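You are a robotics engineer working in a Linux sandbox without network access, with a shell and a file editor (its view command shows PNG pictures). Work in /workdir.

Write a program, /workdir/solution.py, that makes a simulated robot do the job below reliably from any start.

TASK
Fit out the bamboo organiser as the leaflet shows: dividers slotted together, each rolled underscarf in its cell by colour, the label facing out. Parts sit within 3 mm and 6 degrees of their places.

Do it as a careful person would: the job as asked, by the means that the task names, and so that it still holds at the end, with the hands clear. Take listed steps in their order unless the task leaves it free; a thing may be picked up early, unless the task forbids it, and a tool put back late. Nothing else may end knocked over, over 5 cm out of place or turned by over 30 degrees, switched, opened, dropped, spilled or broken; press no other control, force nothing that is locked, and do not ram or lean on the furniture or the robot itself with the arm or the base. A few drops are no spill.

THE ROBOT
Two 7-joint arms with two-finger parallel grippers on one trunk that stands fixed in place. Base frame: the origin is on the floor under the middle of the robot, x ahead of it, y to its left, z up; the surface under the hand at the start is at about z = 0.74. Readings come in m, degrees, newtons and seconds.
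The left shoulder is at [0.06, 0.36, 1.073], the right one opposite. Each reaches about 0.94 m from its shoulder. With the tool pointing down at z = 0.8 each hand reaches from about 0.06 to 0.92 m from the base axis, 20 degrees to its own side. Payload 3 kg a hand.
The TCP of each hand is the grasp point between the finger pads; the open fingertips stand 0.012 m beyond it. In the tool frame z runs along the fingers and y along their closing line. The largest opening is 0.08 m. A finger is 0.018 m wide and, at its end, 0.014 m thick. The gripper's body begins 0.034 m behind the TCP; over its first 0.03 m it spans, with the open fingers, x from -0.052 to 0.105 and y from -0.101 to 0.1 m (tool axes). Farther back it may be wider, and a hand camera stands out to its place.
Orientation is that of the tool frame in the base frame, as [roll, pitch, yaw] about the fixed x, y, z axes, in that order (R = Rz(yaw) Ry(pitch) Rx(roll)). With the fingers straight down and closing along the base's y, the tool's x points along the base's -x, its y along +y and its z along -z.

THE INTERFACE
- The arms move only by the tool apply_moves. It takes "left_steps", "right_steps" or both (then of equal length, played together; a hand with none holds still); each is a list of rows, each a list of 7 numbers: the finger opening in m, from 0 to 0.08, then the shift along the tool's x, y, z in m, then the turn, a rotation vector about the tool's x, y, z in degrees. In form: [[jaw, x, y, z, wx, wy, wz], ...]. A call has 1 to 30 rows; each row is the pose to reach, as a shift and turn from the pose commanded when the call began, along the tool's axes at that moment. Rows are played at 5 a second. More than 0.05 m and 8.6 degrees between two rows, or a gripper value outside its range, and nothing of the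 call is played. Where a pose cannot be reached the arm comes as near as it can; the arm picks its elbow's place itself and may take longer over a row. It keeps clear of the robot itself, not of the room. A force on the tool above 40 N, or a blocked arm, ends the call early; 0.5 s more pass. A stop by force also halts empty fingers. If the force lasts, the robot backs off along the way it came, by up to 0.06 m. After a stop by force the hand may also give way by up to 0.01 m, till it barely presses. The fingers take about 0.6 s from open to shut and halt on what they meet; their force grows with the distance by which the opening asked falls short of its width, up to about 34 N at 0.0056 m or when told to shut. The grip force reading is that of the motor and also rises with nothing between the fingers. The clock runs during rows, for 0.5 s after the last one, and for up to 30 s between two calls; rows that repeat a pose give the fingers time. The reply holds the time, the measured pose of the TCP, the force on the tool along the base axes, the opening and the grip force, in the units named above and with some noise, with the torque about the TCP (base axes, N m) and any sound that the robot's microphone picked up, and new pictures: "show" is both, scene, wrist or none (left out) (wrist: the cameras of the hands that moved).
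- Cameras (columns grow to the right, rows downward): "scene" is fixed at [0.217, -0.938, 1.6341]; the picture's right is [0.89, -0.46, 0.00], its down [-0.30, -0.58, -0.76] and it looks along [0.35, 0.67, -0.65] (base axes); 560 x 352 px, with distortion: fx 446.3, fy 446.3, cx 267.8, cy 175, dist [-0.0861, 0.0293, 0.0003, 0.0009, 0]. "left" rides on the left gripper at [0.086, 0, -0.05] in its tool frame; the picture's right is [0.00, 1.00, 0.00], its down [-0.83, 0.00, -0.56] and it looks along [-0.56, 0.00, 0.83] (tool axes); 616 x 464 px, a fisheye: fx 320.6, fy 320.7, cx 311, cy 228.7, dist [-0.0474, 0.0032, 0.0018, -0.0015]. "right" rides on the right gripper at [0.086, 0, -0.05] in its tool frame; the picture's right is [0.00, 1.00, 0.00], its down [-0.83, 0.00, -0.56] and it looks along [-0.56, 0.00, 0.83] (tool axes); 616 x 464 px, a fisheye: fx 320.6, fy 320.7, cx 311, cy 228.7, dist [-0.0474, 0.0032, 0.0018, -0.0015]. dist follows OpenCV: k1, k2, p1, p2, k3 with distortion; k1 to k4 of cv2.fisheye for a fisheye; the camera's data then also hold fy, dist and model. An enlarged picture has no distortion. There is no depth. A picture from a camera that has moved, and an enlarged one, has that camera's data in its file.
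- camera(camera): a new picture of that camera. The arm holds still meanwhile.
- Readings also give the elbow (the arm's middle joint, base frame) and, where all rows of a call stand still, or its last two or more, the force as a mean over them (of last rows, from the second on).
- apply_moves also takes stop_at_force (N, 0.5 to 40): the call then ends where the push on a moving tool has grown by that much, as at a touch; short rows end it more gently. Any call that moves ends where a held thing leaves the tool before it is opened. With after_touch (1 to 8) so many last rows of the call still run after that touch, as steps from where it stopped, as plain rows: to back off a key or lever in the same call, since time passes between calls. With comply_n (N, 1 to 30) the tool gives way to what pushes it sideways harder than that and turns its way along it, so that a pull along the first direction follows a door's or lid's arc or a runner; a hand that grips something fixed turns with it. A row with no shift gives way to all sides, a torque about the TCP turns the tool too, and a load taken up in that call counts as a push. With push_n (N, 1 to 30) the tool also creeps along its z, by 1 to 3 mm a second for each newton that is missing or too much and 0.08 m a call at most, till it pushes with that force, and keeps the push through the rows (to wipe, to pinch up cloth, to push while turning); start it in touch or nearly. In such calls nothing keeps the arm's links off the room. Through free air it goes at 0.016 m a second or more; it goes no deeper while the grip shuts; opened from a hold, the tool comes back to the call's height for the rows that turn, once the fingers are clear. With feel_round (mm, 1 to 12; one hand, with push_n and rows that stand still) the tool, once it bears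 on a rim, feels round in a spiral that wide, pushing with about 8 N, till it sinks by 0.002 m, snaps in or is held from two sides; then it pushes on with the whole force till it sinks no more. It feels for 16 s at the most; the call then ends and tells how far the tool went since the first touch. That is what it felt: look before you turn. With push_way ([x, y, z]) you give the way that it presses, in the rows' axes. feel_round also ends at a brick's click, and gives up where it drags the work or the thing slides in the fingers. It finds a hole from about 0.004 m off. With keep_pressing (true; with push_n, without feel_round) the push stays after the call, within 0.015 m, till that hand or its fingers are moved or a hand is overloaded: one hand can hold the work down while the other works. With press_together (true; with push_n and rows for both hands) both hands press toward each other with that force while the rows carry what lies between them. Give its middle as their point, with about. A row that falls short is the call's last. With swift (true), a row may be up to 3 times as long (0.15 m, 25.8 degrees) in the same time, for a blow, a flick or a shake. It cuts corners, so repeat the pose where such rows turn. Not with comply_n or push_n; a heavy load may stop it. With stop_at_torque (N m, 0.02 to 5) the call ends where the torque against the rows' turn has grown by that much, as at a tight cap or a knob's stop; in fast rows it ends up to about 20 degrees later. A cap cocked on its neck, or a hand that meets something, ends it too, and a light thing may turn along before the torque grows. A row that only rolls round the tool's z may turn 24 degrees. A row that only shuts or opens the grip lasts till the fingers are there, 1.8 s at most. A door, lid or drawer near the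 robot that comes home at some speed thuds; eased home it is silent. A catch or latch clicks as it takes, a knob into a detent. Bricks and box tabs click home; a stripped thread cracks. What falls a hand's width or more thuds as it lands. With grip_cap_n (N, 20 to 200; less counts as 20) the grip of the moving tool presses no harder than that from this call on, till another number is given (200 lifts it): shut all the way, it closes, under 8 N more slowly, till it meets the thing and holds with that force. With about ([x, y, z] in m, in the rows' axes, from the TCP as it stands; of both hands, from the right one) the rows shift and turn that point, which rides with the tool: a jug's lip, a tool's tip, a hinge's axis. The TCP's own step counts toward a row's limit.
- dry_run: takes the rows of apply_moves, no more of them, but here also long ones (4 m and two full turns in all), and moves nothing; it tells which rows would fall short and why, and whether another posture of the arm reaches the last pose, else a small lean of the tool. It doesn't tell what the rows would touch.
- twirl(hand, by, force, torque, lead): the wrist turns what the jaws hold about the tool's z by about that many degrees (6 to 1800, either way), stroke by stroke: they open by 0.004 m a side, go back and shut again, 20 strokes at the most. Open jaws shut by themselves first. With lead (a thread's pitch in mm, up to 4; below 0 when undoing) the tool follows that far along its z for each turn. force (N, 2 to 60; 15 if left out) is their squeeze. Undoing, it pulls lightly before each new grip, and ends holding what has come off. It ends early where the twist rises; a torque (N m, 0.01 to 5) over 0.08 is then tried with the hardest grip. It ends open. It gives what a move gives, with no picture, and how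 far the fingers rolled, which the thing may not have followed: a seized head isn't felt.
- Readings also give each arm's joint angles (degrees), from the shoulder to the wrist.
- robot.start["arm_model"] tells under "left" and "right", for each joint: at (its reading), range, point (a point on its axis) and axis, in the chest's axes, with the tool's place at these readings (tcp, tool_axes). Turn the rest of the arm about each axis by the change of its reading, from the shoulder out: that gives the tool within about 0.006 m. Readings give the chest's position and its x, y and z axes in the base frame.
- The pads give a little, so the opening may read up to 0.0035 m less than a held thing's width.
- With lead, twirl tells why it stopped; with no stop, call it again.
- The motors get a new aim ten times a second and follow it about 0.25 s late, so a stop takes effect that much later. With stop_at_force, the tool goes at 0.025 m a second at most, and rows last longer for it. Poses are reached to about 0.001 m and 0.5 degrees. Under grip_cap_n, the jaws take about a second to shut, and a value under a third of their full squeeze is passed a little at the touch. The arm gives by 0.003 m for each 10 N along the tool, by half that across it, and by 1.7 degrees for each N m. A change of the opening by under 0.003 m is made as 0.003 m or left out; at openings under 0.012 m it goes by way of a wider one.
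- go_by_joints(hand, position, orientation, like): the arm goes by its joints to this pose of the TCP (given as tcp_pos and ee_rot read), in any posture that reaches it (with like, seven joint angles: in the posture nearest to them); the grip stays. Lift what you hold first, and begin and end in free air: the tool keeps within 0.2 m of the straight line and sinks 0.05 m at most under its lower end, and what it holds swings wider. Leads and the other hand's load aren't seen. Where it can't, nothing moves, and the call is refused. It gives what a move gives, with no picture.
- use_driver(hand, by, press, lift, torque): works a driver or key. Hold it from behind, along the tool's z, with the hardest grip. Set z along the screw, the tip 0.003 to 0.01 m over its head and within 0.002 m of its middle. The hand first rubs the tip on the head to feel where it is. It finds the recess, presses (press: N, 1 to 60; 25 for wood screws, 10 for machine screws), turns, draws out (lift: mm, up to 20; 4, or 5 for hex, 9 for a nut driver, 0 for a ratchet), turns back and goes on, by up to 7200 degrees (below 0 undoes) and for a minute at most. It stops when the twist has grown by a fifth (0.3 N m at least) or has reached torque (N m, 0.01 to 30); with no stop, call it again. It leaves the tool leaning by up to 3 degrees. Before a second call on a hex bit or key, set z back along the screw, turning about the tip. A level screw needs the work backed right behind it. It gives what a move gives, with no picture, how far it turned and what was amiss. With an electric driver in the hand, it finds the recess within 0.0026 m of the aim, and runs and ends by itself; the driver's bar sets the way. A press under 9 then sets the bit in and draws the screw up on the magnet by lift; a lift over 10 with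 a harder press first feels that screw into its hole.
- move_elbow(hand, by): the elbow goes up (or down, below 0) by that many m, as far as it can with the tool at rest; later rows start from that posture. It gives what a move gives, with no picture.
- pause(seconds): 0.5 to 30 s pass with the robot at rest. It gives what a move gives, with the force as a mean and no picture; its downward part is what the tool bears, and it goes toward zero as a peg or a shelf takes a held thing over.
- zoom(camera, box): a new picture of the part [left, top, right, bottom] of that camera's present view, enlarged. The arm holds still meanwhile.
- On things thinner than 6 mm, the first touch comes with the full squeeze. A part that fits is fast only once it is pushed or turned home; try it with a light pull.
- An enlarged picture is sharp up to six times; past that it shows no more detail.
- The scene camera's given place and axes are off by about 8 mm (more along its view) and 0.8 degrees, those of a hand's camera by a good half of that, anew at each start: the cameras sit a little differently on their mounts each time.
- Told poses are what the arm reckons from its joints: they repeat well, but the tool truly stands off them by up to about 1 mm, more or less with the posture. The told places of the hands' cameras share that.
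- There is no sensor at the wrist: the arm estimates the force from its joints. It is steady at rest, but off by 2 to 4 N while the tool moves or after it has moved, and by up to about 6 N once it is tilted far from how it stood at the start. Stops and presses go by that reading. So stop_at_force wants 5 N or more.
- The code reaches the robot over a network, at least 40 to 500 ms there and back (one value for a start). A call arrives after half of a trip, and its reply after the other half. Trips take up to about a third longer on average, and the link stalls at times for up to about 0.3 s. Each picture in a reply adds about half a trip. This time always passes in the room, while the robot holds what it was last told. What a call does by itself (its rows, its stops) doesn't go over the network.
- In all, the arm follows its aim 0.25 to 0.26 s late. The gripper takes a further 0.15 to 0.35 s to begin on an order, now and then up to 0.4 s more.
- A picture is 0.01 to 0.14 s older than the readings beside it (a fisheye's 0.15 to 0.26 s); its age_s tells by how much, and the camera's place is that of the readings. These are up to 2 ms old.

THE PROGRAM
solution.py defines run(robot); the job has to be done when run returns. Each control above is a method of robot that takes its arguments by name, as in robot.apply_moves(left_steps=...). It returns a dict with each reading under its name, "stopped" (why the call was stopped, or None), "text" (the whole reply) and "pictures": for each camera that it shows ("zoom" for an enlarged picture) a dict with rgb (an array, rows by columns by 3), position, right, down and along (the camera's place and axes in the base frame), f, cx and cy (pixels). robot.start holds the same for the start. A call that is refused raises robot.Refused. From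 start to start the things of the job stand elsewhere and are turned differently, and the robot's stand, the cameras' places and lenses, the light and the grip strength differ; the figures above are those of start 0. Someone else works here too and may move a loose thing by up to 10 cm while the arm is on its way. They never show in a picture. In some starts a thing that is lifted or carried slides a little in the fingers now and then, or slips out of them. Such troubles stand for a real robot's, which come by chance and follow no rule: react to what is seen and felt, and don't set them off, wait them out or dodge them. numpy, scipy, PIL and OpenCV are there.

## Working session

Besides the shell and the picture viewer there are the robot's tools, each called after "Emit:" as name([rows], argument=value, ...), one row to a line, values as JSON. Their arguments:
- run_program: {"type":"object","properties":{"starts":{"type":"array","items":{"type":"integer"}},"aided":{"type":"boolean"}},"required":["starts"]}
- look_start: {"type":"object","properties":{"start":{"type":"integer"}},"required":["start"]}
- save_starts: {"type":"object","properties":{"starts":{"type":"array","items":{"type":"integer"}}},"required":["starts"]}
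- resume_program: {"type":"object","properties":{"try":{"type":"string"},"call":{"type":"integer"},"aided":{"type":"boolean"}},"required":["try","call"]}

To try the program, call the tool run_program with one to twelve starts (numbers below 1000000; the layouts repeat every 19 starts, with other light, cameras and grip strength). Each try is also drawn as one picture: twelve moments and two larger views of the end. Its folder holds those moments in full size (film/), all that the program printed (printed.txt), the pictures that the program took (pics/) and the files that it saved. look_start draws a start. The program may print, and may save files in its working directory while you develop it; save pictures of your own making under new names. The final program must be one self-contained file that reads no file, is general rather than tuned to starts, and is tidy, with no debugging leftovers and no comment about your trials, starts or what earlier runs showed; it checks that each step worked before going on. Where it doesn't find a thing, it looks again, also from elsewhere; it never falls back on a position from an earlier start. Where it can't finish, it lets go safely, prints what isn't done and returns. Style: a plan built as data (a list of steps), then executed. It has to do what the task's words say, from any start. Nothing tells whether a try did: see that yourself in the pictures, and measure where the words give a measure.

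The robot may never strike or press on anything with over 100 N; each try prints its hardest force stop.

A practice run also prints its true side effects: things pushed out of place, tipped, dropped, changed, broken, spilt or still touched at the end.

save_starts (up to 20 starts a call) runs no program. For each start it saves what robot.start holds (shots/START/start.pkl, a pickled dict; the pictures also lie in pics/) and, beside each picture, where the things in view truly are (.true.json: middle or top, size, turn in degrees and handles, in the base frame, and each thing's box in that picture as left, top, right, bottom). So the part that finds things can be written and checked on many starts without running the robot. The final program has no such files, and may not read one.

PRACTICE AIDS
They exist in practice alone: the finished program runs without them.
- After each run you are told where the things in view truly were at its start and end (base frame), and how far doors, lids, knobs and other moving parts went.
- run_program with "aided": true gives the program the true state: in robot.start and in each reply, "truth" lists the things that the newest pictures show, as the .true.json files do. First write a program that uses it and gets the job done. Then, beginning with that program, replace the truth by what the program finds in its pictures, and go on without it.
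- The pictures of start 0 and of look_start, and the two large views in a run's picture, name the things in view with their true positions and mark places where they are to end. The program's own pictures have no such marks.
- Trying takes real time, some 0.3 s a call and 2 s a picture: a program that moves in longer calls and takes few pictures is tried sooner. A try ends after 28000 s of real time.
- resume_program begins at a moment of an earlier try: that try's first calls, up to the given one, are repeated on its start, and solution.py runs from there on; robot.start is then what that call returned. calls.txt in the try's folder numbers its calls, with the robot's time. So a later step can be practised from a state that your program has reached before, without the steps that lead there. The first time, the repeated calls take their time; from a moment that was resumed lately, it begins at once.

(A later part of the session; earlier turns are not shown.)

```bash
cd /workdir; cat src/d_vis.py src/e_things.py
```

```text
# ---------------------------------------------------------------- seeing

class Outline:
    """Sample points on a shape's edges, each with its direction and the normals of the two faces there.

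    A crease shows when either face is turned to the eye, any other edge only as a contour.
    """

    def __init__(self, edges, spacing=4.0):
        self.edges, rows = edges, []
        for a, b, first, second, crease in edges:
            a, b = np.array(a, float), np.array(b, float)
            count = max(1, round(norm(b - a) / spacing)) if norm(b - a) > 4.5 or spacing > 3 else 3
            for share in (np.arange(count) + 0.5) / count:
                rows.append([a + share * (b - a), unit(b - a), first, second, [crease] * 3])
        rows = np.array(rows, float)
        self.points, self.ways, self.normals, self.crease = rows[:, 0], rows[:, 1], rows[:, 2:4], rows[:, 4, 0] > 0

    def shown(self, eye):
        first, second = ((normals * (eye - self.points)).sum(-1) > 0 for normals in np.swapaxes(self.normals, 0, 1))
        return np.where(self.crease, first | second, first != second)


def block_edges(spans, crease=False):
    edges, axes = [], np.eye(3)
    for k, i, j in product(range(3), (0, 1), (0, 1)):
        u, v = (k + 1) % 3, (k + 2) % 3
        corner = axes[u] * spans[2 * u + i] + axes[v] * spans[2 * v + j]
        edges.append((corner + axes[k] * spans[2 * k], corner + axes[k] * spans[2 * k + 1],
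                      axes[u] * (2 * i - 1), axes[v] * (2 * j - 1), crease))
    return edges


def drawn_edges(corners, normal):
    return [(a, b, normal, normal, True) for a, b in zip(corners, corners[1:])]


def moved_edges(edges, pose):
    return [(*transform(pose, [a, b]), pose[:3, :3] @ first, pose[:3, :3] @ second, crease)
            for a, b, first, second, crease in edges]


def rectangle_edges(half_x, half_y, z):
    return drawn_edges([(i * half_x, j * half_y, z) for i, j in ((1, 1), (-1, 1), (-1, -1), (1, -1), (1, 1))], UP)


def ring(radius, z, sides=40):
    turn = np.linspace(0, 2 * np.pi, sides + 1)
    return np.c_[radius * np.cos(turn), radius * np.sin(turn), np.full(sides + 1, z)]


def cylinder_edges(radius, height, bevel, sides, crease):
    """The sides and both shoulders of a cylinder with bevelled ends; the upper one may be a crease."""
    corners, shoulder = ring(1, 0, sides), UP * (height / 2 - bevel)
    facets, edges = unit(corners[1:] + corners[:-1]), []
    for a, b, out, following in zip(corners * radius, corners[1:] * radius, facets, np.roll(facets, -1, 0)):
        edges += [(a + shoulder, b + shoulder, out, unit(out + UP), crease), (a - shoulder, b - shoulder, out, unit(out - UP), False),
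                  (b - shoulder, b + shoulder, out, following, False)]
    return edges


class View:
    """A hand camera's picture with the pose that it was taken from."""

    def __init__(self, picture, arm):
        self.arm, self.hand = arm, arm.pose
        u, _, v = np.linalg.svd(np.array([picture["right"], picture["down"], picture["along"]]).T)
        self.told = frame(*transform(self.hand, CAMERA_IN_HAND))
        self.told[:3, :3] = u @ v
        self.focal = np.array([picture["f"], picture.get("fy", picture["f"])])
        self.centre = np.array([picture["cx"], picture["cy"]])
        self.lens = np.r_[np.asarray(picture["dist"])[::-1], 1.0]
        self.log = np.log(cv2.GaussianBlur(picture["rgb"].astype(np.float32), (0, 0), 0.7) + 8)
        self.width = arm.width
        self.masked = None

    @property
    def camera(self):
        return self.told @ frame(*self.arm.mount)

    def pixels(self, points):
        """Where points given in the camera's frame appear."""
        across = np.maximum(norm(points[..., :2], axis=-1), 1e-9)
        angle = np.minimum(np.arctan2(across, points[..., 2]), 1.3)
        return points[..., :2] * (angle * np.polyval(self.lens, angle ** 2) / across)[..., None] * self.focal + self.centre

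    def project(self, points):
        return self.pixels(transform(inv(self.camera), points))

    def rays(self, pixels):
        flat = (pixels - self.centre) / self.focal
        angle = radius = norm(flat, axis=-1, keepdims=True).clip(1e-9, 1.15)
        for _ in range(6):
            angle = radius / np.polyval(self.lens, angle ** 2)
        return np.concatenate([unit(flat) * np.sin(angle), np.cos(angle)], -1) @ self.camera[:3, :3].T

    def grid(self):
        """The middles of the picture's blocks of four by four pixels."""
        return np.mgrid[1.5:self.log.shape[1]:4, 1.5:self.log.shape[0]:4].T

    def clear(self, pixels):
        """Which pixels lie within the lens's circle and beside the hand itself."""
        if self.masked is None or not np.array_equal(self.masked[0], self.arm.mount):
            grid, eye = self.grid(), self.camera[:3, 3]
            hand = hand_solid(self.width, whole=False).at(self.hand)
            free = ~hand.hides(eye + 200 * self.rays(grid.reshape(-1, 2)), eye, 1.0).reshape(grid.shape[:2])
            free &= norm(grid - self.centre, axis=-1) < 300
            free = cv2.erode(free.astype(np.uint8), np.ones((3, 3)), borderValue=0)
            self.masked = self.arm.mount.copy(), free > 0
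        free = self.masked[1]
        return free[(pixels[..., 1] // 4).astype(int).clip(0, free.shape[0] - 1),
                    (pixels[..., 0] // 4).astype(int).clip(0, free.shape[1] - 1)]

    def sees(self, points, solids=()):
        seen = self.clear(self.project(points))
        near = ~seen & (norm(points - self.hand[:3, 3], axis=1) < 45)
        if near.any():
            seen[near] = ~hand_solid(self.width, whole=False).at(self.hand).hides(points[near], self.camera[:3, 3], -0.6)
        for solid in solids:
            if seen.any():
                seen[seen] = ~solid.hides(points[seen], self.camera[:3, 3], 0.7)
        return seen

    def sample(self, pixels):
        """The picture's logarithm at these pixels."""
        flat = pixels.reshape(-1, 2).astype(np.float32)
        rows = np.pad(flat, ((0, -len(flat) % 1024 + 1024), (0, 0))).reshape(-1, 1024, 2)
        values = cv2.remap(self.log, rows, None, cv2.INTER_LINEAR, borderMode=cv2.BORDER_REPLICATE)
        return values.reshape(-1, 3)[:len(flat)].reshape(pixels.shape[:-1] + (3,))

    def profiles(self, pixels, normals, reach):
        """The strength of edges that lie across each normal, at every half pixel out to the reach."""
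        offsets = np.arange(-2 * reach, 2 * reach + 1)[:, None, None] / 2
        along = np.arange(-2.0, 3.0)[:, None] * (normals[:, ::-1] * [-1, 1])[:, None, None]
        strips = np.exp(self.sample(pixels[:, None, None] + offsets * normals[:, None, None] + along)).mean(2)
        return 2 * norm(gaussian_filter1d(strips, 1.0, axis=1, order=1) / gaussian_filter1d(strips, 10.0, axis=1), axis=2)


def views_by(arm, views):
    return [view for view in views if view.arm is arm]


def saturate(strength):
    return strength / (strength + 0.07)


def edge_field(picture):
    """Each pixel's edge as a complex number: its strength, at twice its angle from the rows toward the columns."""
    slope = cv2.Sobel(picture, cv2.CV_32F, 1, 0) + 1j * cv2.Sobel(picture, cv2.CV_32F, 0, 1)
    doubled = -(slope ** 2).sum(-1) / 16
    return np.exp(1j * np.angle(doubled)) * saturate(np.sqrt(abs(doubled))) ** 2


def smoothed(picture, width):
    return gaussian_filter1d(gaussian_filter1d(picture, width, axis=0), width, axis=1)


@dataclass
class Fit:
    shift: np.ndarray
    support: float
    count: int
    error: np.ndarray


def fit(views, outline, relative, spread, solids=(), search=True):
    """Find the shift for which the outline lies on the edges in the pictures.

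    relative(shift, view) is the outline's pose in the view's camera frame, and spread is how far
    each number of the shift may be expected to be off. Support is the share of the edges found.
    """
    spread = np.asarray(spread, float)
    free = np.flatnonzero(spread)
    shift = np.zeros(len(spread))

    def measure(reach=None):
        parts = []
        for view in views:
            pose = relative(shift, view)
            chosen = outline.shown(inv(pose)[:3, 3])
            chosen[chosen] = view.sees(transform(view.camera @ pose, outline.points[chosen]), solids)
            points = outline.points[chosen]
            pixels = view.pixels(transform(pose, points))
            ways = unit(view.pixels(transform(pose, points + 0.2 * outline.ways[chosen])) - pixels)
            normals = ways[:, ::-1] * [-1, 1]
            slopes = [((view.pixels(transform(relative(shift + 0.01 * nudge, view), points)) - pixels) * normals).sum(1)
                      for nudge in np.diag(spread)[free]]
            parts.append((view, pixels, normals, 100 * np.transpose(slopes)))
        slopes = np.vstack([part[3] for part in parts])
        if len(slopes) < 6:
            return slopes, None
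        reach = reach or int(np.clip(2.5 * np.percentile(norm(slopes, axis=1), 97), 4, 45))
        return slopes, np.vstack([view.profiles(pixels, normals, reach) for view, pixels, normals, _ in parts])

    for width in (1.0, 0.25) if search else ():
        slopes, profiles = measure(None if width == 1 else 8)
        if profiles is not None:
            shift[free] += best_shift(saturate(profiles), slopes * width) * width * spread[free]
    for _ in range(3):
        slopes, profiles = measure(4)
        if profiles is None:
            return Fit(shift, 0.0, 0, spread)
        offsets, strengths = nearest_peaks(profiles)
        step, prior = np.zeros(len(free)), shift[free] / spread[free]
        for scale in (1.0, 0.6, 0.4, 0.4):
            weights = saturate(strengths) ** 2 / (1 + ((offsets - slopes @ step) / scale) ** 2) ** 2
            information = slopes.T @ (weights[:, None] * slopes) + np.eye(len(free))
            step = np.linalg.solve(information, slopes.T @ (weights * offsets) - prior)
        shift[free] += step * spread[free]
    found = (abs(offsets - slopes @ step) < 0.9) * np.clip(strengths / 0.06 - 0.3, 0, 1)
    error = spread.copy()
    error[free] *= np.sqrt(np.diag(inv(information)))
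    return Fit(shift, float(found.mean()), len(found), error)


def best_shift(profiles, slopes):
    """Search ever more narrowly for the shift that puts the most edge strength under the samples."""
    random = np.random.default_rng(0)
    keep = random.permutation(len(slopes))[:400]
    profiles, slopes = profiles[keep], slopes[keep]
    middle, size = profiles.shape[1] // 2, slopes.shape[1]
    weights = norm(slopes, axis=1) / norm(slopes, axis=1).sum()
    typical = weights @ norm(slopes, axis=1)
    trials = np.vstack([np.zeros(size), 1.2 * random.standard_normal((2500, size))])
    for width in (0.3, 0.15, 0.08, 0.04, 0.02):
        smooth = gaussian_filter1d(profiles, max(0.5, width * typical), axis=1)
        smooth -= gaussian_filter1d(profiles, 6 + 2 * width * typical, axis=1)
        smooth[:, [0, -1]] = 0
        columns = np.rint(middle + 2 * trials @ slopes.T).astype(int).clip(0, 2 * middle)
        scores = smooth[np.arange(len(slopes)), columns] @ weights * (1 - 0.01 * (trials ** 2).sum(1))
        best = trials[np.argsort(-scores)[:40]]
        trials = np.vstack([best, np.repeat(best, 30, 0) + 0.7 * width * random.standard_normal((1200, size))])
    return best[0]


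def nearest_peaks(profiles):
    """For each profile, the offset in pixels and the strength of the edge that lies nearest its middle."""
    offsets = (np.arange(profiles.shape[1]) - profiles.shape[1] // 2)[1:-1] / 2
    left, here, right = profiles[:, :-2], profiles[:, 1:-1], profiles[:, 2:]
    peaks = here * ((here > left) & (here >= right))
    rows, best = np.arange(len(here)), np.argmax(saturate(peaks) * np.exp(-offsets ** 2 / 5), 1)
    fine = (left - right)[rows, best] / np.minimum((left + right - 2 * here)[rows, best], -1e-9)
    return offsets[best] + fine.clip(-1, 1) / 4, peaks[rows, best]


def locate(views, outline, pose, spread, solids=(), search=True, about=None):
    """Fit an outline's pose near a guess. The spread is for x, y, z, yaw, pitch and roll of the frame
    given as about; by default that has the base's axes and lies at the guess."""
    about = frame(*pose[:3, 3]) if about is None else about
    rest = inv(about) @ pose
    result = fit(views, outline, lambda shift, view: inv(view.camera) @ about @ frame(*shift) @ rest, spread, solids, search)
    return about @ frame(*result.shift) @ rest, result


def colour_at(view, points, solids=()):
    """The typical colour at these points as logarithms, or None where most of them are hidden."""
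    seen = view.sees(points, solids)
    return np.median(view.sample(view.project(points[seen])), 0) - view.arm.tint if seen.mean() > 0.5 else None


def colour_distance(a, b):
    """How unlike two colours are; brightness counts for less than hue."""
    brighter = (a - b).mean(-1, keepdims=True)
    return norm(a - b - 0.86 * brighter, axis=-1)


class Level:
    """The pictures laid onto a level plane, where the edges that lie at its height agree."""

    STEP = 2.0

    def __init__(self, views, height, area):
        self.height, self.corner = height, np.array([area[0], area[2]], float)
        grid = np.moveaxis(np.mgrid[area[0]:area[1]:self.STEP, area[2]:area[3]:self.STEP], 0, -1)
        self.points = np.dstack([grid, np.full(grid.shape[:2], height)])
        edges, weight = 0, 0.5
        for view in views:
            pixels = view.project(self.points)
            steep = unit(view.camera[:3, 3] - self.points)[..., 2]
            seen = view.clear(pixels) * np.clip(4 * steep - 1.4, 0, 1)
            edges, weight = edges + seen * edge_field(view.sample(pixels)), weight + seen
        self.edges = smoothed(edges / weight, 0.7)

    def find(self, outline, yaws, count=1, apart=30.0):
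        """The best places for an outline's level edges at this height, as (score, x, y, yaw)."""
        top = abs(outline.points[:, 2] - outline.points[:, 2].max()) < 3
        top &= abs(outline.ways[:, 2]) < 0.1
        border = int(norm(outline.points[top, :2], axis=1).max() / self.STEP)
        shape = [cv2.getOptimalDFTSize(n + border) for n in self.edges.shape]
        spectrum = fft2(self.edges.astype(np.complex64), shape)
        scores = []
        for yaw in yaws:
            turn = frame(yaw=yaw)
            cells = np.rint(transform(turn, outline.points[top])[:, :2] / self.STEP).astype(int)
            ways = transform(turn, outline.ways[top])
            stencil = np.zeros(shape, np.complex64)
            np.add.at(stencil, tuple((cells % shape).T), (ways[:, 1] + 1j * ways[:, 0]) ** 2 / top.sum())
            scores.append(ifft2(spectrum * np.conj(fft2(stencil))).real[:self.edges.shape[0], :self.edges.shape[1]])
        best, turn = np.max(scores, 0), np.argmax(scores, 0)
        peaks = np.argwhere((best == maximum_filter(best, int(2 * apart / self.STEP) + 1)) & (best > 0.02))
        return sorted(((float(best[i, j]), *self.points[i, j, :2], yaws[turn[i, j]]) for i, j in peaks), reverse=True)[:count]


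# ---------------------------------------------------------------- the things

TABLE = 740.0
RIM = 50.0
HOLDER = 36.0
SHADE = np.array([-0.72, -0.77, -0.8])


@dataclass
class Grip:
    """The hand's pose in a part's frame, the width between the pads, how awkward it is, how much deeper
    the fingertips feel for what the part lies on, and how far the shutting fingers turn a leaning plate."""
    pose: np.ndarray
    width: float
    cost: float = 0.0
    deeper: float = 0.0
    askew: float = 0.0

    @property
    def rank(self):
        """Whether the hand comes from the part's top (1), its side (0) or its bottom (-1)."""
        return int(self.pose[2, 2] / 0.8)


@dataclass(eq=False)
class Kind:
    """A shape. That of a part also has a coarse sketch, marks that show its colour, the turns that leave it
    unchanged, its grips, its play once it is in its place, and how its marks darken when it stands upright."""
    solid: Solid
    outline: Outline
    sketch: Outline = None
    marks: np.ndarray = None
    turns: np.ndarray = None
    grips: list = None
    play: tuple = None
    shade: np.ndarray = 0.0

    def underside(self, pose):
        solid = self.solid.at(pose)
        return (solid.centres[:, 2] - solid.halves @ abs(solid.directions[:, 2])).min()


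@dataclass(eq=False)
class Thing:
    name: str
    kind: Kind
    colour: tuple = None
    home: "Thing" = None
    pose: np.ndarray = None
    sure: bool = False

    @property
    def solid(self):
        return self.kind.solid.at(self.pose)


@dataclass
class Hold:
    """A part with its pose in the hand's frame. Where that is in doubt, the part is better taken anew."""
    part: Thing
    pose: np.ndarray
    width: float
    doubtful: bool = False

    @property
    def grip(self):
        return Grip(inv(self.pose), self.width)


def plate_sketch(half_length, half_height, slots=()):
    corners = [(i * half_length, 0, j * half_height) for i, j in ((1, 1), (-1, 1), (-1, -1), (1, -1), (1, 1))]
    lines = [*zip(corners, corners[1:]), *(((x, 0, 0), (x, 0, z)) for x, z in slots)]
    return Outline([(a, b, (0, 1, 0), (0, -1, 0), True) for a, b in lines], 9.0)


def divider_kind(length, strips, slots):
    """A divider has a dark strip along its top. It is taken by its faces, by a corner where it leans on
    something, and by its edges where it lies flat."""
    half = length / 2
    edges = [edge for edge in block_edges((-half, half, -2, 2, -15, 18)) if edge[0][0] == edge[1][0] and edge[0][2] < 0]
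    edges += [edge for edge in block_edges((5 - half, half - 5, -2, 2, -20, 18)) if edge[0][0] != edge[1][0] and edge[0][2] < 0]
    for start, end in strips:
        edges += block_edges((start, end, -2.07, 2.07, 18, 20))
    marks = np.array([(x * half, 0, z) for z in (19, 9, -12) for x in (-0.9, -0.6, -0.15, 0.15, 0.6, 0.9)])
    grips = [Grip(frame(78 - half + aside, 0, 15, 0, pitch), 4, abs(pitch) / 5 + aside / 10)
             for aside in (0, 55) for pitch in (0, -10, -20, 10)]
    grips += [Grip(frame(78 - half + aside, 0, 22), 4, 8 + aside / 10) for aside in (0, 55)]
    places = [*product((7 - half, 78 - half, half - 7), (-25, 0)), (7 - half, 25)]
    grips += [Grip(frame(roll=flip) @ frame(x, 0, 13, 0, pitch, askew) @ frame(z=5), 4, 12 + abs(askew) / 4, askew=askew)
              for flip, (x, pitch), askew in product((0, 180), places, (-22, 0, 22))]
    grips += [Grip(frame(x, 12.5 * side, roll=-90 * side), 40, 5, 7) for x in (-60, -15, 15, 60) for side in (-1, 1)]
    return Kind(Solid.blocks((-half, half, -2, 2, -20, 20)), Outline(edges, 3.0), plate_sketch(half, 20, slots), marks,
                frames(0, 0, 0, (0, 180), 0, 0), grips, (0.4, 0.7, 4, 0.4, 3, 0), (marks[:, 2:] < 18) * SHADE)


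LONG = divider_kind(187, [(-93.2, -36.3), (-27.7, 27.7), (36.3, 93.2)], [(-32, 20), (32, 20)])
SHORT = divider_kind(160, [(-79.7, 79.7)], [(-27.5, -20), (27.5, -20)])
LABEL = Kind(Solid.blocks((-30, 30, -0.75, 0.75, -23, 23)), Outline(block_edges((-30, 30, -0.75, 0.75, -23, 23), True), 2.0),
             plate_sketch(30, 23), np.array(list(product((-24, -8, 8, 24), [0], (-17, 17)))), frames(0, 0, 0, 0, 0, 0),
             [Grip(frame(yaw=yaw) @ frame(29.5, 0, 24), 1.5) for yaw in (0, 180)], (1.5, 1, 4, 1, 5, 3), SHADE)
ROLL = Kind(Solid.cylinder(22.5, 68), Outline(cylinder_edges(23.1, 68, 5.1, 40, True)),
            Outline(cylinder_edges(23.5, 68, 3, 12, False), 14.0), np.array(list(product((-9, 9), (-9, 9), (-22, 22)))),
            frames(0, 0, 0, range(0, 360, 10), 0, (0, 180)),
            [*(Grip(frame(0, 0, 27, 0, pitch), 45, abs(pitch) / 10) for pitch in (0, -15, -30, 10, 20, 30)),
             *(Grip(frame(0, 0, 27, 0, pitch), 45, 5) for pitch in (-90, -75, -62, -45, 45, 62, 75, 90)),
             Grip(frame(pitch=90), 45), Grip(frame(roll=90), 68, 3)], (3, 3, 0, 0, 0, 0))
BOX = Kind(Solid.blocks((-102, 102, -88.5, 88.5, 0, 8), (-102, 102, -88.5, -80.5, 0, 50), (-102, 102, 80.5, 88.5, 0, 50),
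                        (-102, -94, -88.5, 88.5, 0, 50), (94, 102, -88.5, 88.5, 0, 50), (-35, 35, -94, -88, 9, 36)),
           Outline(rectangle_edges(102, 88.5, 50) + rectangle_edges(94, 80.5, 50)))

RACK_SLOTS = {"first long divider": (LONG, frame(0, 76, 25)), "second long divider": (LONG, frame(0, 38, 25)),
              "first short divider": (SHORT, frame(0, 0, 25)), "second short divider": (SHORT, frame(0, -38, 25)),
              "label": (LABEL, frame(0, -76, 28))}
RACK = Kind(Solid.blocks((-25, 25, -92, 92, 0, 5), (-25, 25, -92, -78, 0, 17), (-25, 25, 79, 92, 0, 17),
                         *((-25, 25, y + 3, y + 35, 0, 17) for y in (-76, -38, 0, 38))),
            Outline(rectangle_edges(25, 92, 17)))

SHEET_LEAN = frame(pitch=-26.8)
SHEET = Kind(Solid(transform(SHEET_LEAN, [[0, 0, 150]]) + [90, 0, 0], np.array([[100.0, 216, 155]]),
                   np.array([[1, 0, 0], [0, 1, 0], SHEET_LEAN[:3, 2]])),
             Outline(moved_edges(drawn_edges([(0, 210, 297), (0, 210, 0), (0, -210, 0), (0, -210, 297)], [-1, 0, 0]),
                                 SHEET_LEAN), 6.0))

COLOURS = {"white": (0.49, 0.61, 0.56), "tan": (0.40, 0.39, 0.18), "brown": (-0.21, -0.33, -0.48),
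           "pink": (0.42, 0.30, 0.31), "red": (0.18, -0.38, -0.36), "purple": (-0.13, -0.22, 0.13),
           "green": (-0.32, 0.04, -0.24), "blue": (-0.36, -0.07, 0.23), "black": (-0.47, -0.34, -0.34)}
STRIP, BAMBOO, GREY, CARD = (-0.75, -0.8, -0.92), (0.2, 0.1, -0.26), (0.38, 0.46, 0.42), (0.6, 0.66, 0.58)
PLATE_COLOURS = {LONG: [STRIP] * 6 + [BAMBOO] * 12, SHORT: [STRIP] * 6 + [GREY] * 12, LABEL: CARD}
ROLL_RIM = Outline(drawn_edges(ring(22, 0), UP))
ROLL_END = np.array([(x, y, 33.0) for x, y in product(range(-15, 16, 3), repeat=2) if x * x + y * y < 260])

LEAFLET = {"second long divider": frame(0, 27.5, 28), "first long divider": frame(0, -27.5, 28),
           "second short divider": frame(32, 0, 28, 90), "first short divider": frame(-32, 0, 28, 90),
           **{f"{colour} roll": frame(x, y, 42)
              for y, row in ((55, ("green", "blue", "black")), (0, ("pink", "red", "purple")), (-55, ("white", "tan", "brown")))
              for x, colour in zip((-64, 0, 64), row)},
           "label": frame(0, -90.3, 35)}


def line(length):
    return Outline(drawn_edges([(0, -length / 2, 0), (0, length / 2, 0)], UP))
```

```bash
cd /workdir; cat src/f_search.py src/g_table.py
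```

```text
# ---------------------------------------------------------------- looking for a strayed part

def one_per_cell(places, costs):
    """The index of the cheapest place in each cell of a unit grid, the cheapest first."""
    order = np.argsort(costs)
    return order[np.sort(np.unique(np.rint(places[order]), axis=0, return_index=True)[1])]


class Sighting:
    """A view with its edges, and with how far each line of sight goes before it meets something known."""

    def __init__(self, view, solids):
        self.view, self.eye = view, view.camera[:3, 3]
        grid = view.grid()
        depth = np.min([solid.entry(self.eye, view.rays(grid.reshape(-1, 2)), 1.5) for solid in solids], 0)
        self.depth = depth.reshape(grid.shape[:2]) * np.where(view.clear(grid), 1, -1)
        self.edges = smoothed(edge_field(view.log), 2.0)

    def read(self, points):
        """The pixels of the points, whether they are in sight, and the edges there."""
        pixels = self.view.project(points)
        columns, rows = np.moveaxis(np.rint(pixels).astype(int).clip(0, np.array(self.edges.shape[::-1]) - 1), -1, 0)
        return pixels, norm(points - self.eye, axis=-1) < self.depth[rows // 4, columns // 4], self.edges[rows, columns]


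class Search:
    """Tries very many poses of a part against a few views. It cannot be where the firm solids are, but
    it may have pushed the loose ones a little aside."""

    TRIALS = 30000

    def __init__(self, part, views, firm, loose):
        self.part, self.kind, self.views, self.firm, self.loose = part, part.kind, views, firm, loose
        self.sightings = [Sighting(view, firm + loose) for view in views]
        self.random = np.random.default_rng(0)

    def unlikeness(self, marks, upright=0.0):
        """How far the colours seen at each set of marks are from the part's."""
        total, count, colours = 0.18, 0.7, self.part.colour + self.kind.shade * np.square(upright)
        for sighting in self.sightings:
            pixels, seen, _ = sighting.read(marks)
            distances = colour_distance(sighting.view.sample(pixels) - sighting.view.arm.tint, colours)
            total, count = total + seen * np.minimum(distances, 0.5), count + seen
        return (total / count).mean(1)

    def score(self, poses):
        """How well each pose lays the part's sketch on edges and its marks on their colours."""
        sketch, total, count = self.kind.sketch, 0, 0
        points, ways = transform(poses, sketch.points), sketch.ways @ np.swapaxes(poses[:, :3, :3], 1, 2)
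        for sighting in self.sightings:
            shown = sketch.shown(transform(inv(poses), sighting.eye[None]))
            pixels, seen, edges = sighting.read(points[shown])
            way = unit(sighting.view.project(points[shown] + ways[shown]) - pixels) @ [1, -1j]
            owners = np.nonzero(shown)[0]
            total = total + np.bincount(owners, seen * (edges * way ** 2).real, len(poses))
            count = count + np.bincount(owners, 0.5 + 0.5 * seen, len(poses))
        unlike = self.unlikeness(transform(poses, self.kind.marks), 1 - abs(poses[:, 2:3, 1:2]))
        return total / count * np.exp(-unlike / 0.2)

    def fitting(self, poses, slack):
        """Which poses rest on something and take up no other thing's room."""
        firm, loose = (self.kind.solid.gaps(poses, solids) for solids in (self.firm, self.loose))
        fits = (firm > -slack) & (np.minimum(firm, loose) < 3 + slack)
        for solid in self.loose:
            fits &= (self.kind.solid.gaps(poses, [solid]) > -slack) | (norm(poses[:, :3, 3] - solid.centres, axis=1) > 12)
        return fits

    def roll_trials(self, points):
        """Poses, mostly standing or lying, round the points that look most like the roll."""
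        points, count = points[np.argsort(self.unlikeness(points[:, None]))[:self.TRIALS]], self.TRIALS
        pitch = np.where(self.random.random(count) < 0.6, self.random.choice([0, 90], count), self.random.uniform(0, 90, count))
        return frame(*points.T, self.random.uniform(0, 360, count), pitch)

    def plate_trials(self, points):
        """Poses with a long edge through points at which the edges of all views agree on one direction."""
        strengths = sum(seen * np.sqrt(abs(edges)) for _, seen, edges in (sighting.read(points) for sighting in self.sightings))
        points, planes = points[np.argsort(-strengths)[:2 * self.TRIALS]], 0
        for sighting in self.sightings:
            pixels, seen, edges = sighting.read(points)
            onward = sighting.view.rays(pixels + np.c_[np.cos(np.angle(edges) / 2), np.sin(np.angle(edges) / 2)])
            normals = unit(np.cross(points - sighting.eye, onward))
            planes = planes + np.sqrt(seen * abs(edges))[:, None, None] * normals[:, :, None] * normals[:, None]
        values, vectors = np.linalg.eigh(planes)
        chosen = np.repeat(one_per_cell(points / 14, 60 * values[:, 0] - values.sum(1))[:self.TRIALS // 50], 50)
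        x, y, z = vectors[chosen, :, 0].T
        along, turn, side = self.random.uniform(-1, 1, (3, len(chosen)))
        edge = frame(*points[chosen].T, np.degrees(np.arctan2(y, x)), np.degrees(np.arcsin(z)), 115 * turn)
        length, _, height = self.kind.solid.halves[0]
        return edge @ frame(along * length, 0, -height, roll=180 * (side > 0.2))

    def find(self, middle):
        """The part's pose, at rest within 170 mm of the middle, or None."""
        round_part = self.kind is ROLL
        points = self.random.uniform([-170, -170, 20 * round_part], [170, 170, 125], (20 * self.TRIALS, 3)) + [*middle, TABLE]
        poses = self.roll_trials(points) if round_part else self.plate_trials(points)
        poses = np.concatenate([poses, frame(z=-np.arange(120.0)) @ self.part.pose])
        spread, slack = (np.array([5, 5, 5, 0, 12, 12]), 7) if round_part else (np.array([14, 2.5, 2.5, 2, 2, 20]), 3)
        for size in (1, 1, 0.7, 0.5, 0.3, 0.2):
            scores = np.concatenate([self.score(batch) for batch in np.array_split(poses, 10)])
            order = np.argsort(-scores)[:1500]
            order = order[self.fitting(poses[order], slack + 7 * size)]
            order = order[one_per_cell(np.c_[poses[order, :3, 3] / (4 + 8 * size), poses[order, :3, 2]], -scores[order])[:60]]
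            if not len(order):
                return None
            best = poses[order]
            changes = size * spread * self.random.standard_normal((60 * len(best), 6))
            poses = np.concatenate([best, np.repeat(best, 60, 0) @ frame(*changes.T)])
        found = []
        for pose, score in zip(best[:12], scores[order]):
            for size in (0.4, 0.16):
                pose, result = locate(self.views, self.kind.outline, pose, size * spread, self.firm[1:] + self.loose, about=pose)
            if result.support > 0.5 and score > 0.1 and self.fitting(pose[None], slack)[0]:
                found.append((result.support * score, pose))
        note("cand", *[(round(float(s), 3), numbers(p).round().tolist()) for s, p in sorted(found, key=lambda f: -f[0])[:1]], scores[order[0]].round(2))
        return max(found, key=lambda pair: pair[0])[1] if found else None


# ---------------------------------------------------------------- what is where

BOX_CREEP = (1.5, 1.5, 0.3, 0.6, 0, 0)


class Table:
    """What is known of the things on the table, and how it is read from pictures."""

    def __init__(self, arms):
        self.arms = arms
        self.fixtures = [Solid.blocks((150, 1400, -1200, 900, 600, TABLE - 3))]
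        self.box, self.rack = Thing("box", BOX), Thing("rack", RACK)
        self.plates = [Thing(name, kind, PLATE_COLOURS[kind], self.rack) for name, (kind, _) in RACK_SLOTS.items()]
        self.rolls = [Thing(f"{name} roll", ROLL, colour) for name, colour in COLOURS.items()]
        self.parts = {part.name: part for part in self.plates + self.rolls}

    def nearer_arm(self, spot):
        return next(arm for arm in self.arms if arm.side == ("right" if spot[1] < 80 else "left"))

    def holder(self, part):
        return next((arm for arm in self.arms if arm.held and arm.held.part is part), None)

    def things(self, *without, sure=True):
        """The things that are in no hand and are known to stand where they were last seen, or else are not."""
        return [thing for thing in (self.box, self.rack, *self.parts.values())
                if thing.sure == sure and thing not in without and not self.holder(thing)]

    def solids(self, *without):
        return [thing.solid for thing in self.things(*without)] + [
            arm.held.part.kind.solid.at(arm.pose @ arm.held.pose)
            for arm in self.arms if arm.held and arm.held.part not in without]

    def settle(self, thing, pose):
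        """Note a thing's pose; what stands in it goes along."""
        for part in self.parts.values():
            if part.home is thing:
                part.pose = pose @ inv(thing.pose) @ part.pose
        thing.pose, thing.sure = pose, True

    def find_box(self, views, facing=0.0):
        """The box by its rim, which leaves a half turn open."""
        level = Level(views, TABLE + RIM, (250, 1000, -300, 500))
        for score, x, y, yaw in level.find(BOX.outline, facing + np.arange(-90, 90, 2.0)):
            if score > 0.27:
                return self.settle(self.box, frame(x, y, TABLE, yaw))
        raise Setback("the box is not to be seen")

    def calibrate(self, arm, views, trust):
        """Find how the hand's camera sits on its mount, and the box with it, from views of the rim."""
        box = self.box.pose
        rows, sides = [np.diag(1 / np.r_[trust, trust, 0.01, 8, 8, 8])], [np.zeros(6)]
        for view in views:
            pose, result = locate([view], BOX.outline, box, (10, 10, 10, 1.5, 0, 0))
            if result.support > 0.6:
                weight = 1 / (0.5 + norm(result.error[:3])) ** 2
                rows.append(weight * np.c_[np.eye(3), -view.told[:3, :3]])
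                sides.append(weight * (pose - box)[:3, 3])
        shifts = np.linalg.lstsq(np.vstack(rows), np.concatenate(sides), rcond=None)[0]
        box, arm.mount = frame(*shifts[:3]) @ box, arm.mount + np.r_[shifts[3:], 0, 0, 0]
        for spread, search in ((1.0, True), (3.0, False), (3.0, False)):
            mount = arm.mount
            result = fit(views, BOX.outline,
                         lambda shift, view: inv(view.told @ frame(*mount + shift[:6])) @ box @ frame(*shift[6:]),
                         spread * np.array([2, 2, 2, 0.4, 0.4, 0.4, 1.5, 1.5, 0, 0.7]), search=search)
            box, arm.mount = box @ frame(*result.shift[6:]), mount + result.shift[:6]
        if result.support < 0.65:
            raise Setback(f"the {arm.side} camera's views of the box do not agree")
        self.settle(self.box, box)

    def find_holder(self, views):
        """Turn the box's frame so that the wall with the brass posts of the label holder lies toward -y."""
        xs = np.arange(-44, 45)
        patch = np.array([[(x, -93, z) for z in range(16, 33, 2)] for x in xs], float)
        evidence = {}
        for yaw in (0, 180):
            side = self.box.pose @ frame(yaw=yaw)
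            points = transform(side, patch)
            facing = [(-unit(transform(inv(side), view.camera[:3, 3]) - patch[44, 4])[1], view) for view in views
                      if view.sees(points.reshape(-1, 3), self.solids(self.box)).all()]
            square, view = max(facing, key=lambda pair: pair[0], default=(0, None))
            if square > 0.28:
                warmth = view.sample(view.project(points)).mean(1) @ [1, 0, -1]
                evidence[yaw] = warmth[abs(abs(xs) - 30) < 4].mean() - warmth[abs(abs(xs) - 30) > 8].mean() - 0.17
        if not evidence or len(evidence) == 2 and evidence[0] * evidence[180] > 0:
            raise Setback("the label holder is not to be seen")
        if evidence.get(180, 0) > evidence.get(0, 0):
            self.box.pose = self.box.pose @ frame(yaw=180)

    def find_fixtures(self, views):
        """The standing leaflet, and the walls at the table's far and left edges."""
        level = Level(views, TABLE, (350, 1250, -500, 800))
        feet = (frame(x, y, TABLE, yaw) for _, x, y, yaw in level.find(line(420), np.arange(-16.0, 17), 20, 40) if 700 < x < 1100)
        fits = (locate(views, SHEET.outline, foot, (4, 25, 0, 1, 0, 0)) for foot in feet)
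        sheet = next((pose for pose, result in fits if result.support > 0.33), None)
        if sheet is None:
            raise Setback("the leaflet is not to be seen")
        far = [x for _, x, _, _ in level.find(line(140), [0], 300) if x > sheet[0, 3] + 170]
        left = [y for _, _, y, _ in level.find(line(500), np.arange(86.0, 95), 20, 60) if y > 400]
        if not (far and left):
            raise Setback("the table's edges are not to be seen")
        self.fixtures[1:] = [SHEET.solid.at(sheet), Solid.blocks((far[0] - 10, 1500, -1200, 900, 600, 2000)),
                             Solid.blocks((0, 1500, left[0] - 6, 1200, 600, 2000))]
        for arm in self.arms:
            arm.elbow_limit = left[0] - 135

    def find_rack(self, views):
        """The rack by the plates that still stand in it."""
        plates = [plate for plate in self.plates if plate.home is self.rack]
        tops, whole = ([edge for plate in chosen for edge in moved_edges(plate.kind.outline.edges, RACK_SLOTS[plate.name][1])]
                       for chosen in ([plate for plate in plates if plate.kind is not LABEL] or plates, plates))
        tops, whole = Outline(tops, 3.0), Outline(whole + RACK.outline.edges, 3.0)
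        level = Level(views, TABLE + tops.points[:, 2].max(), (300, 1000, 0, 680))
        trials = [locate(views, whole, frame(x, y, TABLE, yaw), (3, 3, 0, 1, 0, 0))
                  for _, x, y, yaw in level.find(tops, np.arange(-180, 180, 2.0), 4, 15)]
        pose, result = max(trials, key=lambda trial: trial[1].support, default=(None, None))
        if not result or result.support < 0.45:
            raise Setback("the rack is not to be seen")
        self.rack.pose, self.rack.sure = pose, True
        for plate in plates:
            plate.pose, plate.sure = pose @ RACK_SLOTS[plate.name][1], True

    def roll_colour(self, views, pose, solids=()):
        colours = [colour_at(view, transform(pose, ROLL_END), solids) for view in views]
        colours = [colour for colour in colours if colour is not None]
        return np.median(colours, 0) if colours else None

    def upright_rolls(self, views):
        """The poses and colours of the things that look most like standing rolls."""
        found, taken = [], self.fixtures[1:] + self.solids()
        for _, x, y, _ in Level(views, TABLE + 64, (270, 1000, -470, 250)).find(ROLL_RIM, [0], 30, 18):
            pose = frame(x, y, TABLE + 34)
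            if len(found) < len(self.rolls) and ROLL.solid.gaps(pose[None], taken)[0] > -10:
                pose, result = locate(views, ROLL.outline, pose, (2, 2, 0, 0, 0, 0), taken)
                colour = self.roll_colour(views, pose)
                if result.support > 0.42 and colour is not None:
                    found.append((pose, colour))
                    taken.append(ROLL.solid.at(pose))
        return found

    def find_rolls(self, views):
        """All nine rolls, named by their colours, and with them each camera's tint."""
        for roll in self.rolls:
            roll.sure = False
        found = self.upright_rolls([view for view in views if view.arm.side == "right"])
        if len(found) < len(self.rolls):
            raise Setback(f"only {len(found)} of the rolls are to be seen")
        poses, colours = map(np.array, zip(*found))
        palette = np.array(list(COLOURS.values()))
        distances = colour_distance(palette[:, None], colours - colours.mean(0))
        for roll, match in zip(self.rolls, linear_sum_assignment(distances ** 2)[1]):
            roll.pose, roll.sure = poses[match], True
        if max(distances[linear_sum_assignment(distances ** 2)]) > 0.25:
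            raise Setback("the rolls' colours are not those of the leaflet")
        for arm in self.arms:
            own = [view for view in views if view.arm is arm]
            seen = [(self.roll_colour(own, roll.pose, self.solids(roll)), roll) for roll in self.rolls]
            arm.tint = arm.tint + np.median([colour - roll.colour for colour, roll in seen if colour is not None], 0)

    def review_rolls(self, view):
        """Notice the rolls that no longer stand on the table where they did."""
        for roll in self.things():
            if (roll.kind is ROLL and not roll.home and roll.pose[2, 2] > 0.99
                    and unit(view.camera[:3, 3] - roll.pose[:3, 3])[2] > 0.55):
                colour = self.roll_colour([view], roll.pose, self.solids(roll))
                if colour is not None and colour_distance(colour, roll.colour) > 0.15:
                    self.confirm(roll, [view], (2, 2, 0, 0, 0, 0), 0.4)

    def confirm(self, thing, views, spread, least=0.5, about=None):
        """Fit a thing near where it is believed to be. True if it is there."""
        pose, result = locate(views, thing.kind.outline, thing.pose, spread, self.solids(thing), about=about)
        thing.sure = result.support > least
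        if thing.sure:
            self.settle(thing, pose)
        return thing.sure

    def sits(self, part, views, within=2.2):
        """Whether the part is seen to sit in its place."""
        goal = self.box.pose @ LEAFLET[part.name]
        pose, result = locate(views, part.kind.outline, goal, part.kind.play, self.solids(part), about=goal)
        error = numbers(inv(goal) @ pose)
        note("check", part.name, round(result.support, 2), result.count, error.round(1))
        part.sure = result.support > 0.35 and norm(error[:2]) < within and abs(error[2]) < 4.5 and abs(error[3:]).max() < 5
        part.pose, part.home = (pose, self.box) if part.sure else (part.pose, None)
        return part.sure

    def leans_in_slot(self, plate, views):
        """Whether the plate is seen in its slot of the rack, where it may have been knocked aslant."""
        spread, pivot = (2, 0.7, 0.5, 0.7, 0, 2), self.rack.pose @ RACK_SLOTS[plate.name][1] @ frame(z=-15)
        fits = [locate(views, plate.kind.outline, pose, spread, self.solids(plate), about=pose)
                for pose in pivot @ frames(0, 0, 0, 0, 0, (0, -8, 8, -16, 16)) @ frame(z=15)]
        note("lean", plate.name, [(round(r.support, 2), numbers(inv(pivot) @ p).round(1).tolist()) for p, r in fits])
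        pose, result = max(fits, key=lambda pair: pair[1].support)
        plate.pose, plate.sure = pose, result.support > 0.5
        return plate.sure

    def straighten(self, part, views):
        """A part that was found nearly upright or flat, or nearly on the table, is taken to be just that."""
        values = numbers(part.pose)
        leans = wrap(values[4:], 90)
        if abs(values[4]) < 45:
            values[4:] -= leans * (abs(leans) < (4, 7))
        height = part.kind.underside(frame(*values)) - TABLE
        values[2] -= height * (abs(height) < 4)
        if part.kind.solid.gaps(frame(*values)[None], self.solids(part))[0] > -3:
            part.pose = frame(*values)
            self.confirm(part, views, (1, 1, abs(height) >= 4, 0.5, 0, 0), 0.4)

    def find_again(self, thing, views, middle):
        """Look for a thing in views of the table round the middle. True if it is found."""
        if thing is self.box:
            with suppress(Setback):
                self.find_box(views, numbers(thing.pose)[3])
            return self.confirm(thing, views, (3, 3, 0.3, 1.5, 0, 0))
        if thing.home is self.rack and not self.leans_in_slot(thing, views):
            with suppress(Setback):
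                self.find_rack(views)
                self.leans_in_slot(thing, views)
        if thing.sure:
            return True
        thing.home = None
        if norm((thing.pose - self.box.pose @ LEAFLET[thing.name])[:2, 3]) < 30:
            if self.confirm(self.box, views, BOX_CREEP) and self.sits(thing, views):
                return True
        top, sheet, *walls = self.fixtures
        firm = [top, sheet.at(frame(0 if thing.kind is ROLL else -25)), *walls, *self.solids(thing, *self.plates)]
        pose = Search(thing, views, firm, [plate.solid for plate in self.things(thing) if plate in self.plates]).find(middle)
        if pose is None:
            return False
        if thing.kind in (ROLL, LABEL):
            pose = max(pose @ frames(0, 0, 0, (0, 180), 0, (0, 180)), key=lambda alike: (alike * thing.pose)[:3, :3].sum())
        self.settle(thing, pose)
        self.straighten(thing, views)
        note("found", thing.name, numbers(thing.pose).round(1), thing.sure)
        return thing.sure
```

```bash
cd /workdir; cat src/h_move.py
```

```text
# ---------------------------------------------------------------- finding the way

CARRY_HEIGHT = 832.0
BACK_OFF = 50.0
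APPROACH, RELEASE = 16.0, 10.0
ELBOW_ROOM = 150.0
DETOUR = 10.0


def raised(pose, by):
    return frame(z=by) @ pose


@dataclass
class Way:
    """An arm and grip for a part, and the hand's pose at the end of a leg. That ends at the "goal", at a
    free "spot", with the part "dragged" along, or in the air, from where another way goes on."""
    cost: float
    hand: np.ndarray = None
    part: Thing = None
    arm: Arm = None
    grip: Grip = None
    then: "str | Way" = None


def cheapest(ways):
    return min(ways, key=lambda way: way.cost, default=Way(np.inf))


class Planner:
    """Chooses stances, viewpoints and routes that keep clear of everything on the table."""

    def __init__(self, table):
        self.table, self.ceiling = table, []

    def gaps(self, arm, poses):
        """The least gap of the hand and its load at each pose."""
        obstacles = self.table.fixtures + self.ceiling + self.table.solids(arm.held and arm.held.part)
        obstacles += [hand_solid(other.width).at(other.pose) for other in self.table.arms if other is not arm]
        gaps = hand_solid(arm.held.width if arm.held else max(arm.jaw, arm.width)).gaps(poses, obstacles)
        return np.minimum(gaps, arm.held.part.kind.solid.gaps(poses @ arm.held.pose, obstacles)) if arm.held else gaps

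    def route(self, arm, goal):
        """The stops of a clear way to the goal, or None."""
        ways = sorted(product((0, 900, 960, 1030), (0, 60, 130, 220)), key=lambda way: max(way[0], 860) + way[1])
        for margin, back, (height, pull) in product((15, 6), (0, 100), ways):
            stops = [frame(-pull, 0, max(0, height - pose[2, 3])) @ pose for pose in (arm.pose, goal @ frame(z=back))] + [goal]
            path = np.array([arm.pose, *arm.path(stops, 15, 6)])
            gaps = self.gaps(arm, path)
            steps = np.r_[0, np.cumsum(norm(np.diff(path[:, :3, 3], axis=0), axis=1))] / 8
            needed = np.minimum(margin, np.minimum(gaps[0] + steps, gaps[-1] + steps[-1] - steps)) - 1.5
            if (gaps >= needed).all() and arm.posture(path[1:])[1].min() > 3:
                return [stop for before, stop in zip([arm.pose] + stops, stops) if not np.allclose(before, stop)]
        return None

    def travel(self, arm, goal):
        stops = self.route(arm, goal)
        if stops is None:
            raise Setback(f"there is no clear way for the {arm.side} hand")
        if stops:
            arm.sweep(*stops)

    def look_at(self, arm, target, bearing, lean, distance):
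        """A view of the target from as near to the given direction and distance as the arm can come."""
        changes = np.array(list(product(range(-90, 91, 15), range(-24, 17, 8), (0, 30, 70))), float)
        changes = changes[np.argsort(abs(changes) @ [1 / 15, 1 / 8, 1 / 40])]
        bearings, leans, distances = (changes + [bearing, lean, distance]).T
        poses = frame(yaw=bearings, pitch=leans - 22)
        poses[:, :3, 3] = target + frame(yaw=bearings, pitch=leans)[:, :3, 2] * distances[:, None]
        poses = poses @ frame(*-CAMERA_IN_HAND)
        for pose in poses[(self.gaps(arm, poses) > 15) & (arm.posture(poses)[1] > 10) & (leans > -3)][:12]:
            stops = self.route(arm, pose)
            if stops:
                arm.sweep(*stops)
                return [arm.look()]
        return []

    def stance(self, arm, part, grip, poses, opened, others=()):
        """The cost of the easiest hand pose that holds the part by the grip at one of the poses, and that pose."""
        poses = (poses[:, None] @ part.kind.turns).reshape(-1, 4, 4)
        hands = poses @ grip.pose
        level = hands[:, 2, 2] > 0.45
        if not level.any():
            return np.inf, None
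        poses, hands = poses[level], hands[level]
        lift = max(0, CARRY_HEIGHT - part.kind.underside(poses[0]))
        stages = np.concatenate([hands, hands @ frame(z=BACK_OFF / 2), hands @ frame(z=BACK_OFF), raised(hands, lift)])
        obstacles = [*self.table.fixtures, *self.table.solids(part), *others]
        gaps = hand_solid(min(WIDEST, grip.width + opened)).gaps(stages, obstacles).reshape(4, -1).min(0)
        across = -hands[:, 1, 3] * np.sign(arm.rest[1, 3])
        room, fits = np.full(len(hands), -1.0), (gaps > 1) & (across < 280) & (hands[:, 1, 3] > -500)
        if fits.any():
            room[fits] = arm.posture(stages[np.tile(fits, 4)])[1].reshape(4, -1).min(0)
        twist = abs(arm.numbers(hands)[:, 3] - arm.bearing(hands[:, :3, 3]))
        costs = 25 / np.maximum(gaps - 0.5, 0.5) + 35 / np.maximum(room - 3.5, 0.5) + twist / 200
        costs += np.interp(across, (130, 245, 280), (0, 6, 30)) + np.interp(hands[:, 2, 2], (0.45, 0.6), (20, 0))
        costs[room <= 4] = np.inf
        return costs.min() + grip.cost, hands[costs.argmin()]

    def holds(self, part, pose, opened):
        """The ways in which the arms can hold the part at the pose."""
        ways = [Way(*self.stance(arm, part, grip, pose[None], opened), part, arm, grip)
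                for arm, grip in product(self.table.arms, part.kind.grips)]
        return [way for way in ways if way.cost < np.inf]

    def starts(self, part):
        holder = self.table.holder(part)
        return [Way(0.0, holder.pose, part, holder, holder.held.grip)] if holder else self.holds(part, part.pose, APPROACH)

    def to_poses(self, starts, poses, then, further_cost=0.0):
        stances = [self.stance(start.arm, start.part, start.grip, poses, RELEASE) for start in starts if len(poses)]
        return cheapest(replace(start, cost=start.cost + cost + further_cost, hand=hand, then=then)
                        for start, (cost, hand) in zip(starts, stances))

    def to_other_hand(self, start, end):
        """The hands meet in the air, each leaning to its own side."""
        lean = -45 * np.sign(start.arm.rest[1, 3])
        hands = (frames((520, 620), 0, 1000, 0, 0, lean)[:, None] @ frames(0, 0, 0, (0, 90, 180, 270), 0, 0)).reshape(-1, 4, 4)
        ways = []
        for hand, room in zip(hands, start.arm.posture(hands)[1]):
            if room > 8:
                giver = hand_solid(start.grip.width + APPROACH).at(hand)
                cost, _ = self.stance(end.arm, end.part, end.grip, (hand @ inv(start.grip.pose))[None], APPROACH, [giver])
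                ways.append(replace(start, cost=start.cost + 35 / room + cost + end.cost, hand=hand, then=end))
        return cheapest(ways)

    def to_goal(self, starts, goal):
        """The best next leg for a part: straight to the goal, over to the other hand, or to a free spot."""
        part, held = starts[0].part, starts[0].arm.held
        upright = [start for start in starts if start.grip.rank == 1]
        best = self.to_poses(upright, goal[None], "goal", 10 * DETOUR if held and held.doubtful else 0)
        if best.cost < 2 * DETOUR or part.kind is LABEL:
            return best
        ends = [end for end in self.holds(part, goal, RELEASE) if end.grip.rank == 1 and not end.grip.askew]
        halfways = [Way(3 * DETOUR, None, part, arm, grip) for arm, grip in product(self.table.arms, part.kind.grips) if grip.deeper]
        for start, end in sorted(product(starts, ends + halfways), key=lambda pair: pair[0].cost + pair[1].cost):
            if end.grip.rank == start.grip.rank + 1 and start.arm is not end.arm and start.cost + end.cost + 5 < best.cost:
                best = cheapest([best, self.to_other_hand(start, end)])
        for turned, detour in ((frame(), DETOUR), (frame(roll=90), 4 * DETOUR)):
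            further_cost = detour + cheapest(ends).cost
            if best.cost > cheapest(starts).cost + further_cost:
                best = cheapest([best, self.to_poses(starts, self.free_spots(part, turned), "spot", further_cost)])
        return best

    def drags(self, part):
        """Straight pulls under the shut fingertips that bring a lying divider to where a hand has room at it."""
        solid, obstacles = part.kind.solid, self.table.fixtures[1:] + self.table.solids(part)
        least = min(0, solid.gaps(part.pose[None], obstacles)[0]) - 1
        spot, pulls = frame(*part.pose[:2, 3], TABLE + 2, numbers(part.pose)[3]), []
        for length, way in product((70, 120, 170), ring(1, 0, 24)[:-1]):
            shifts = frame(*np.linspace(0, length, 10) * way[:, None])
            end = shifts[-1] @ spot @ frame(roll=90)
            if end[0, 3] > 400 and solid.gaps(shifts @ part.pose, obstacles).min() > least:
                pulls.append((length / 5 - solid.gaps(end[None], obstacles, 60)[0], way, shifts, end))
        presses = spot @ frames((-60, 0, 60), 0, 2, range(0, 360, 30), (0, -15, -30, 15), (0, -15, 15))
        corners = np.sign(presses[:, 2, :3].round(3)) * [9, 14, 12]
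        arm = self.table.nearer_arm(spot[:2, 3])
        for _, way, shifts, end in sorted(pulls, key=lambda pull: pull[0])[:12]:
            if self.holds(part, end, APPROACH):
                paths = shifts @ (frame(*-8 * way) @ presses @ frame(*corners.T))[:, None]
                gaps = hand_solid(0).gaps(paths.reshape(-1, 4, 4), obstacles, 10).reshape(len(paths), -1).min(1)
                order = np.argsort(presses[:, :3, 3] @ way / 6 - gaps, kind="stable")
                for path in paths[order[gaps[order] > 4][:30]]:
                    if arm.posture(np.concatenate([path, raised(path, 100)]))[1].min() > 10:
                        yield Way(0.0, path[-1], part, arm, Grip(inv(part.pose) @ path[0], 0), "dragged")

    def ways(self, part, goal):
        """Legs toward the goal. Where no hand has room at the part, it is dragged out or one beside it is set aside."""
        def distance(other):
            return norm((other.pose - part.pose)[:2, 3])

        others = [other for other in self.table.parts.values()
                  if other is not part and other.home is not self.table.box and other.kind is not LABEL]
        aside = [other for other in others if self.table.holder(other)]
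        if not aside and (starts := self.starts(part)):
            yield self.to_goal(starts, goal)
        if not aside and not self.table.holder(part):
            if part.kind in (LONG, SHORT) and abs(part.pose[2, 1]) > 0.7:
                yield from self.drags(part)
            aside = [other for other in sorted(others, key=distance) if distance(other) < ELBOW_ROOM]
        for other in aside:
            yield self.to_poses(self.starts(other), self.free_spots(other, frame(), part), "spot")

    def free_spots(self, part, turned, away_from=None):
        """The handiest poses for the part on the free table between the arms."""
        poses = frames(range(400, 681, 40), range(-200, 241, 40), TABLE - part.kind.underside(turned), 0, 0, 0) @ turned
        if away_from:
            poses = poses[norm((poses - away_from.pose)[:, :2, 3], axis=1) > ELBOW_ROOM + 10]
        gaps = part.kind.solid.gaps(poses, self.table.fixtures[1:] + self.table.solids(part), 100)
        order = np.argsort(norm(poses[:, :2, 3] - [500, 0], axis=1) / 6 - gaps)
        return poses[order[gaps[order] > 20][:6]]

    @contextmanager
    def keeping_above(self, height):
        """Meanwhile, routes keep over this height, whatever may stand on the table."""
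        self.ceiling = [Solid.blocks((150, 1400, -1200, 900, TABLE, height))]
        try:
            yield
        finally:
            self.ceiling = []
```

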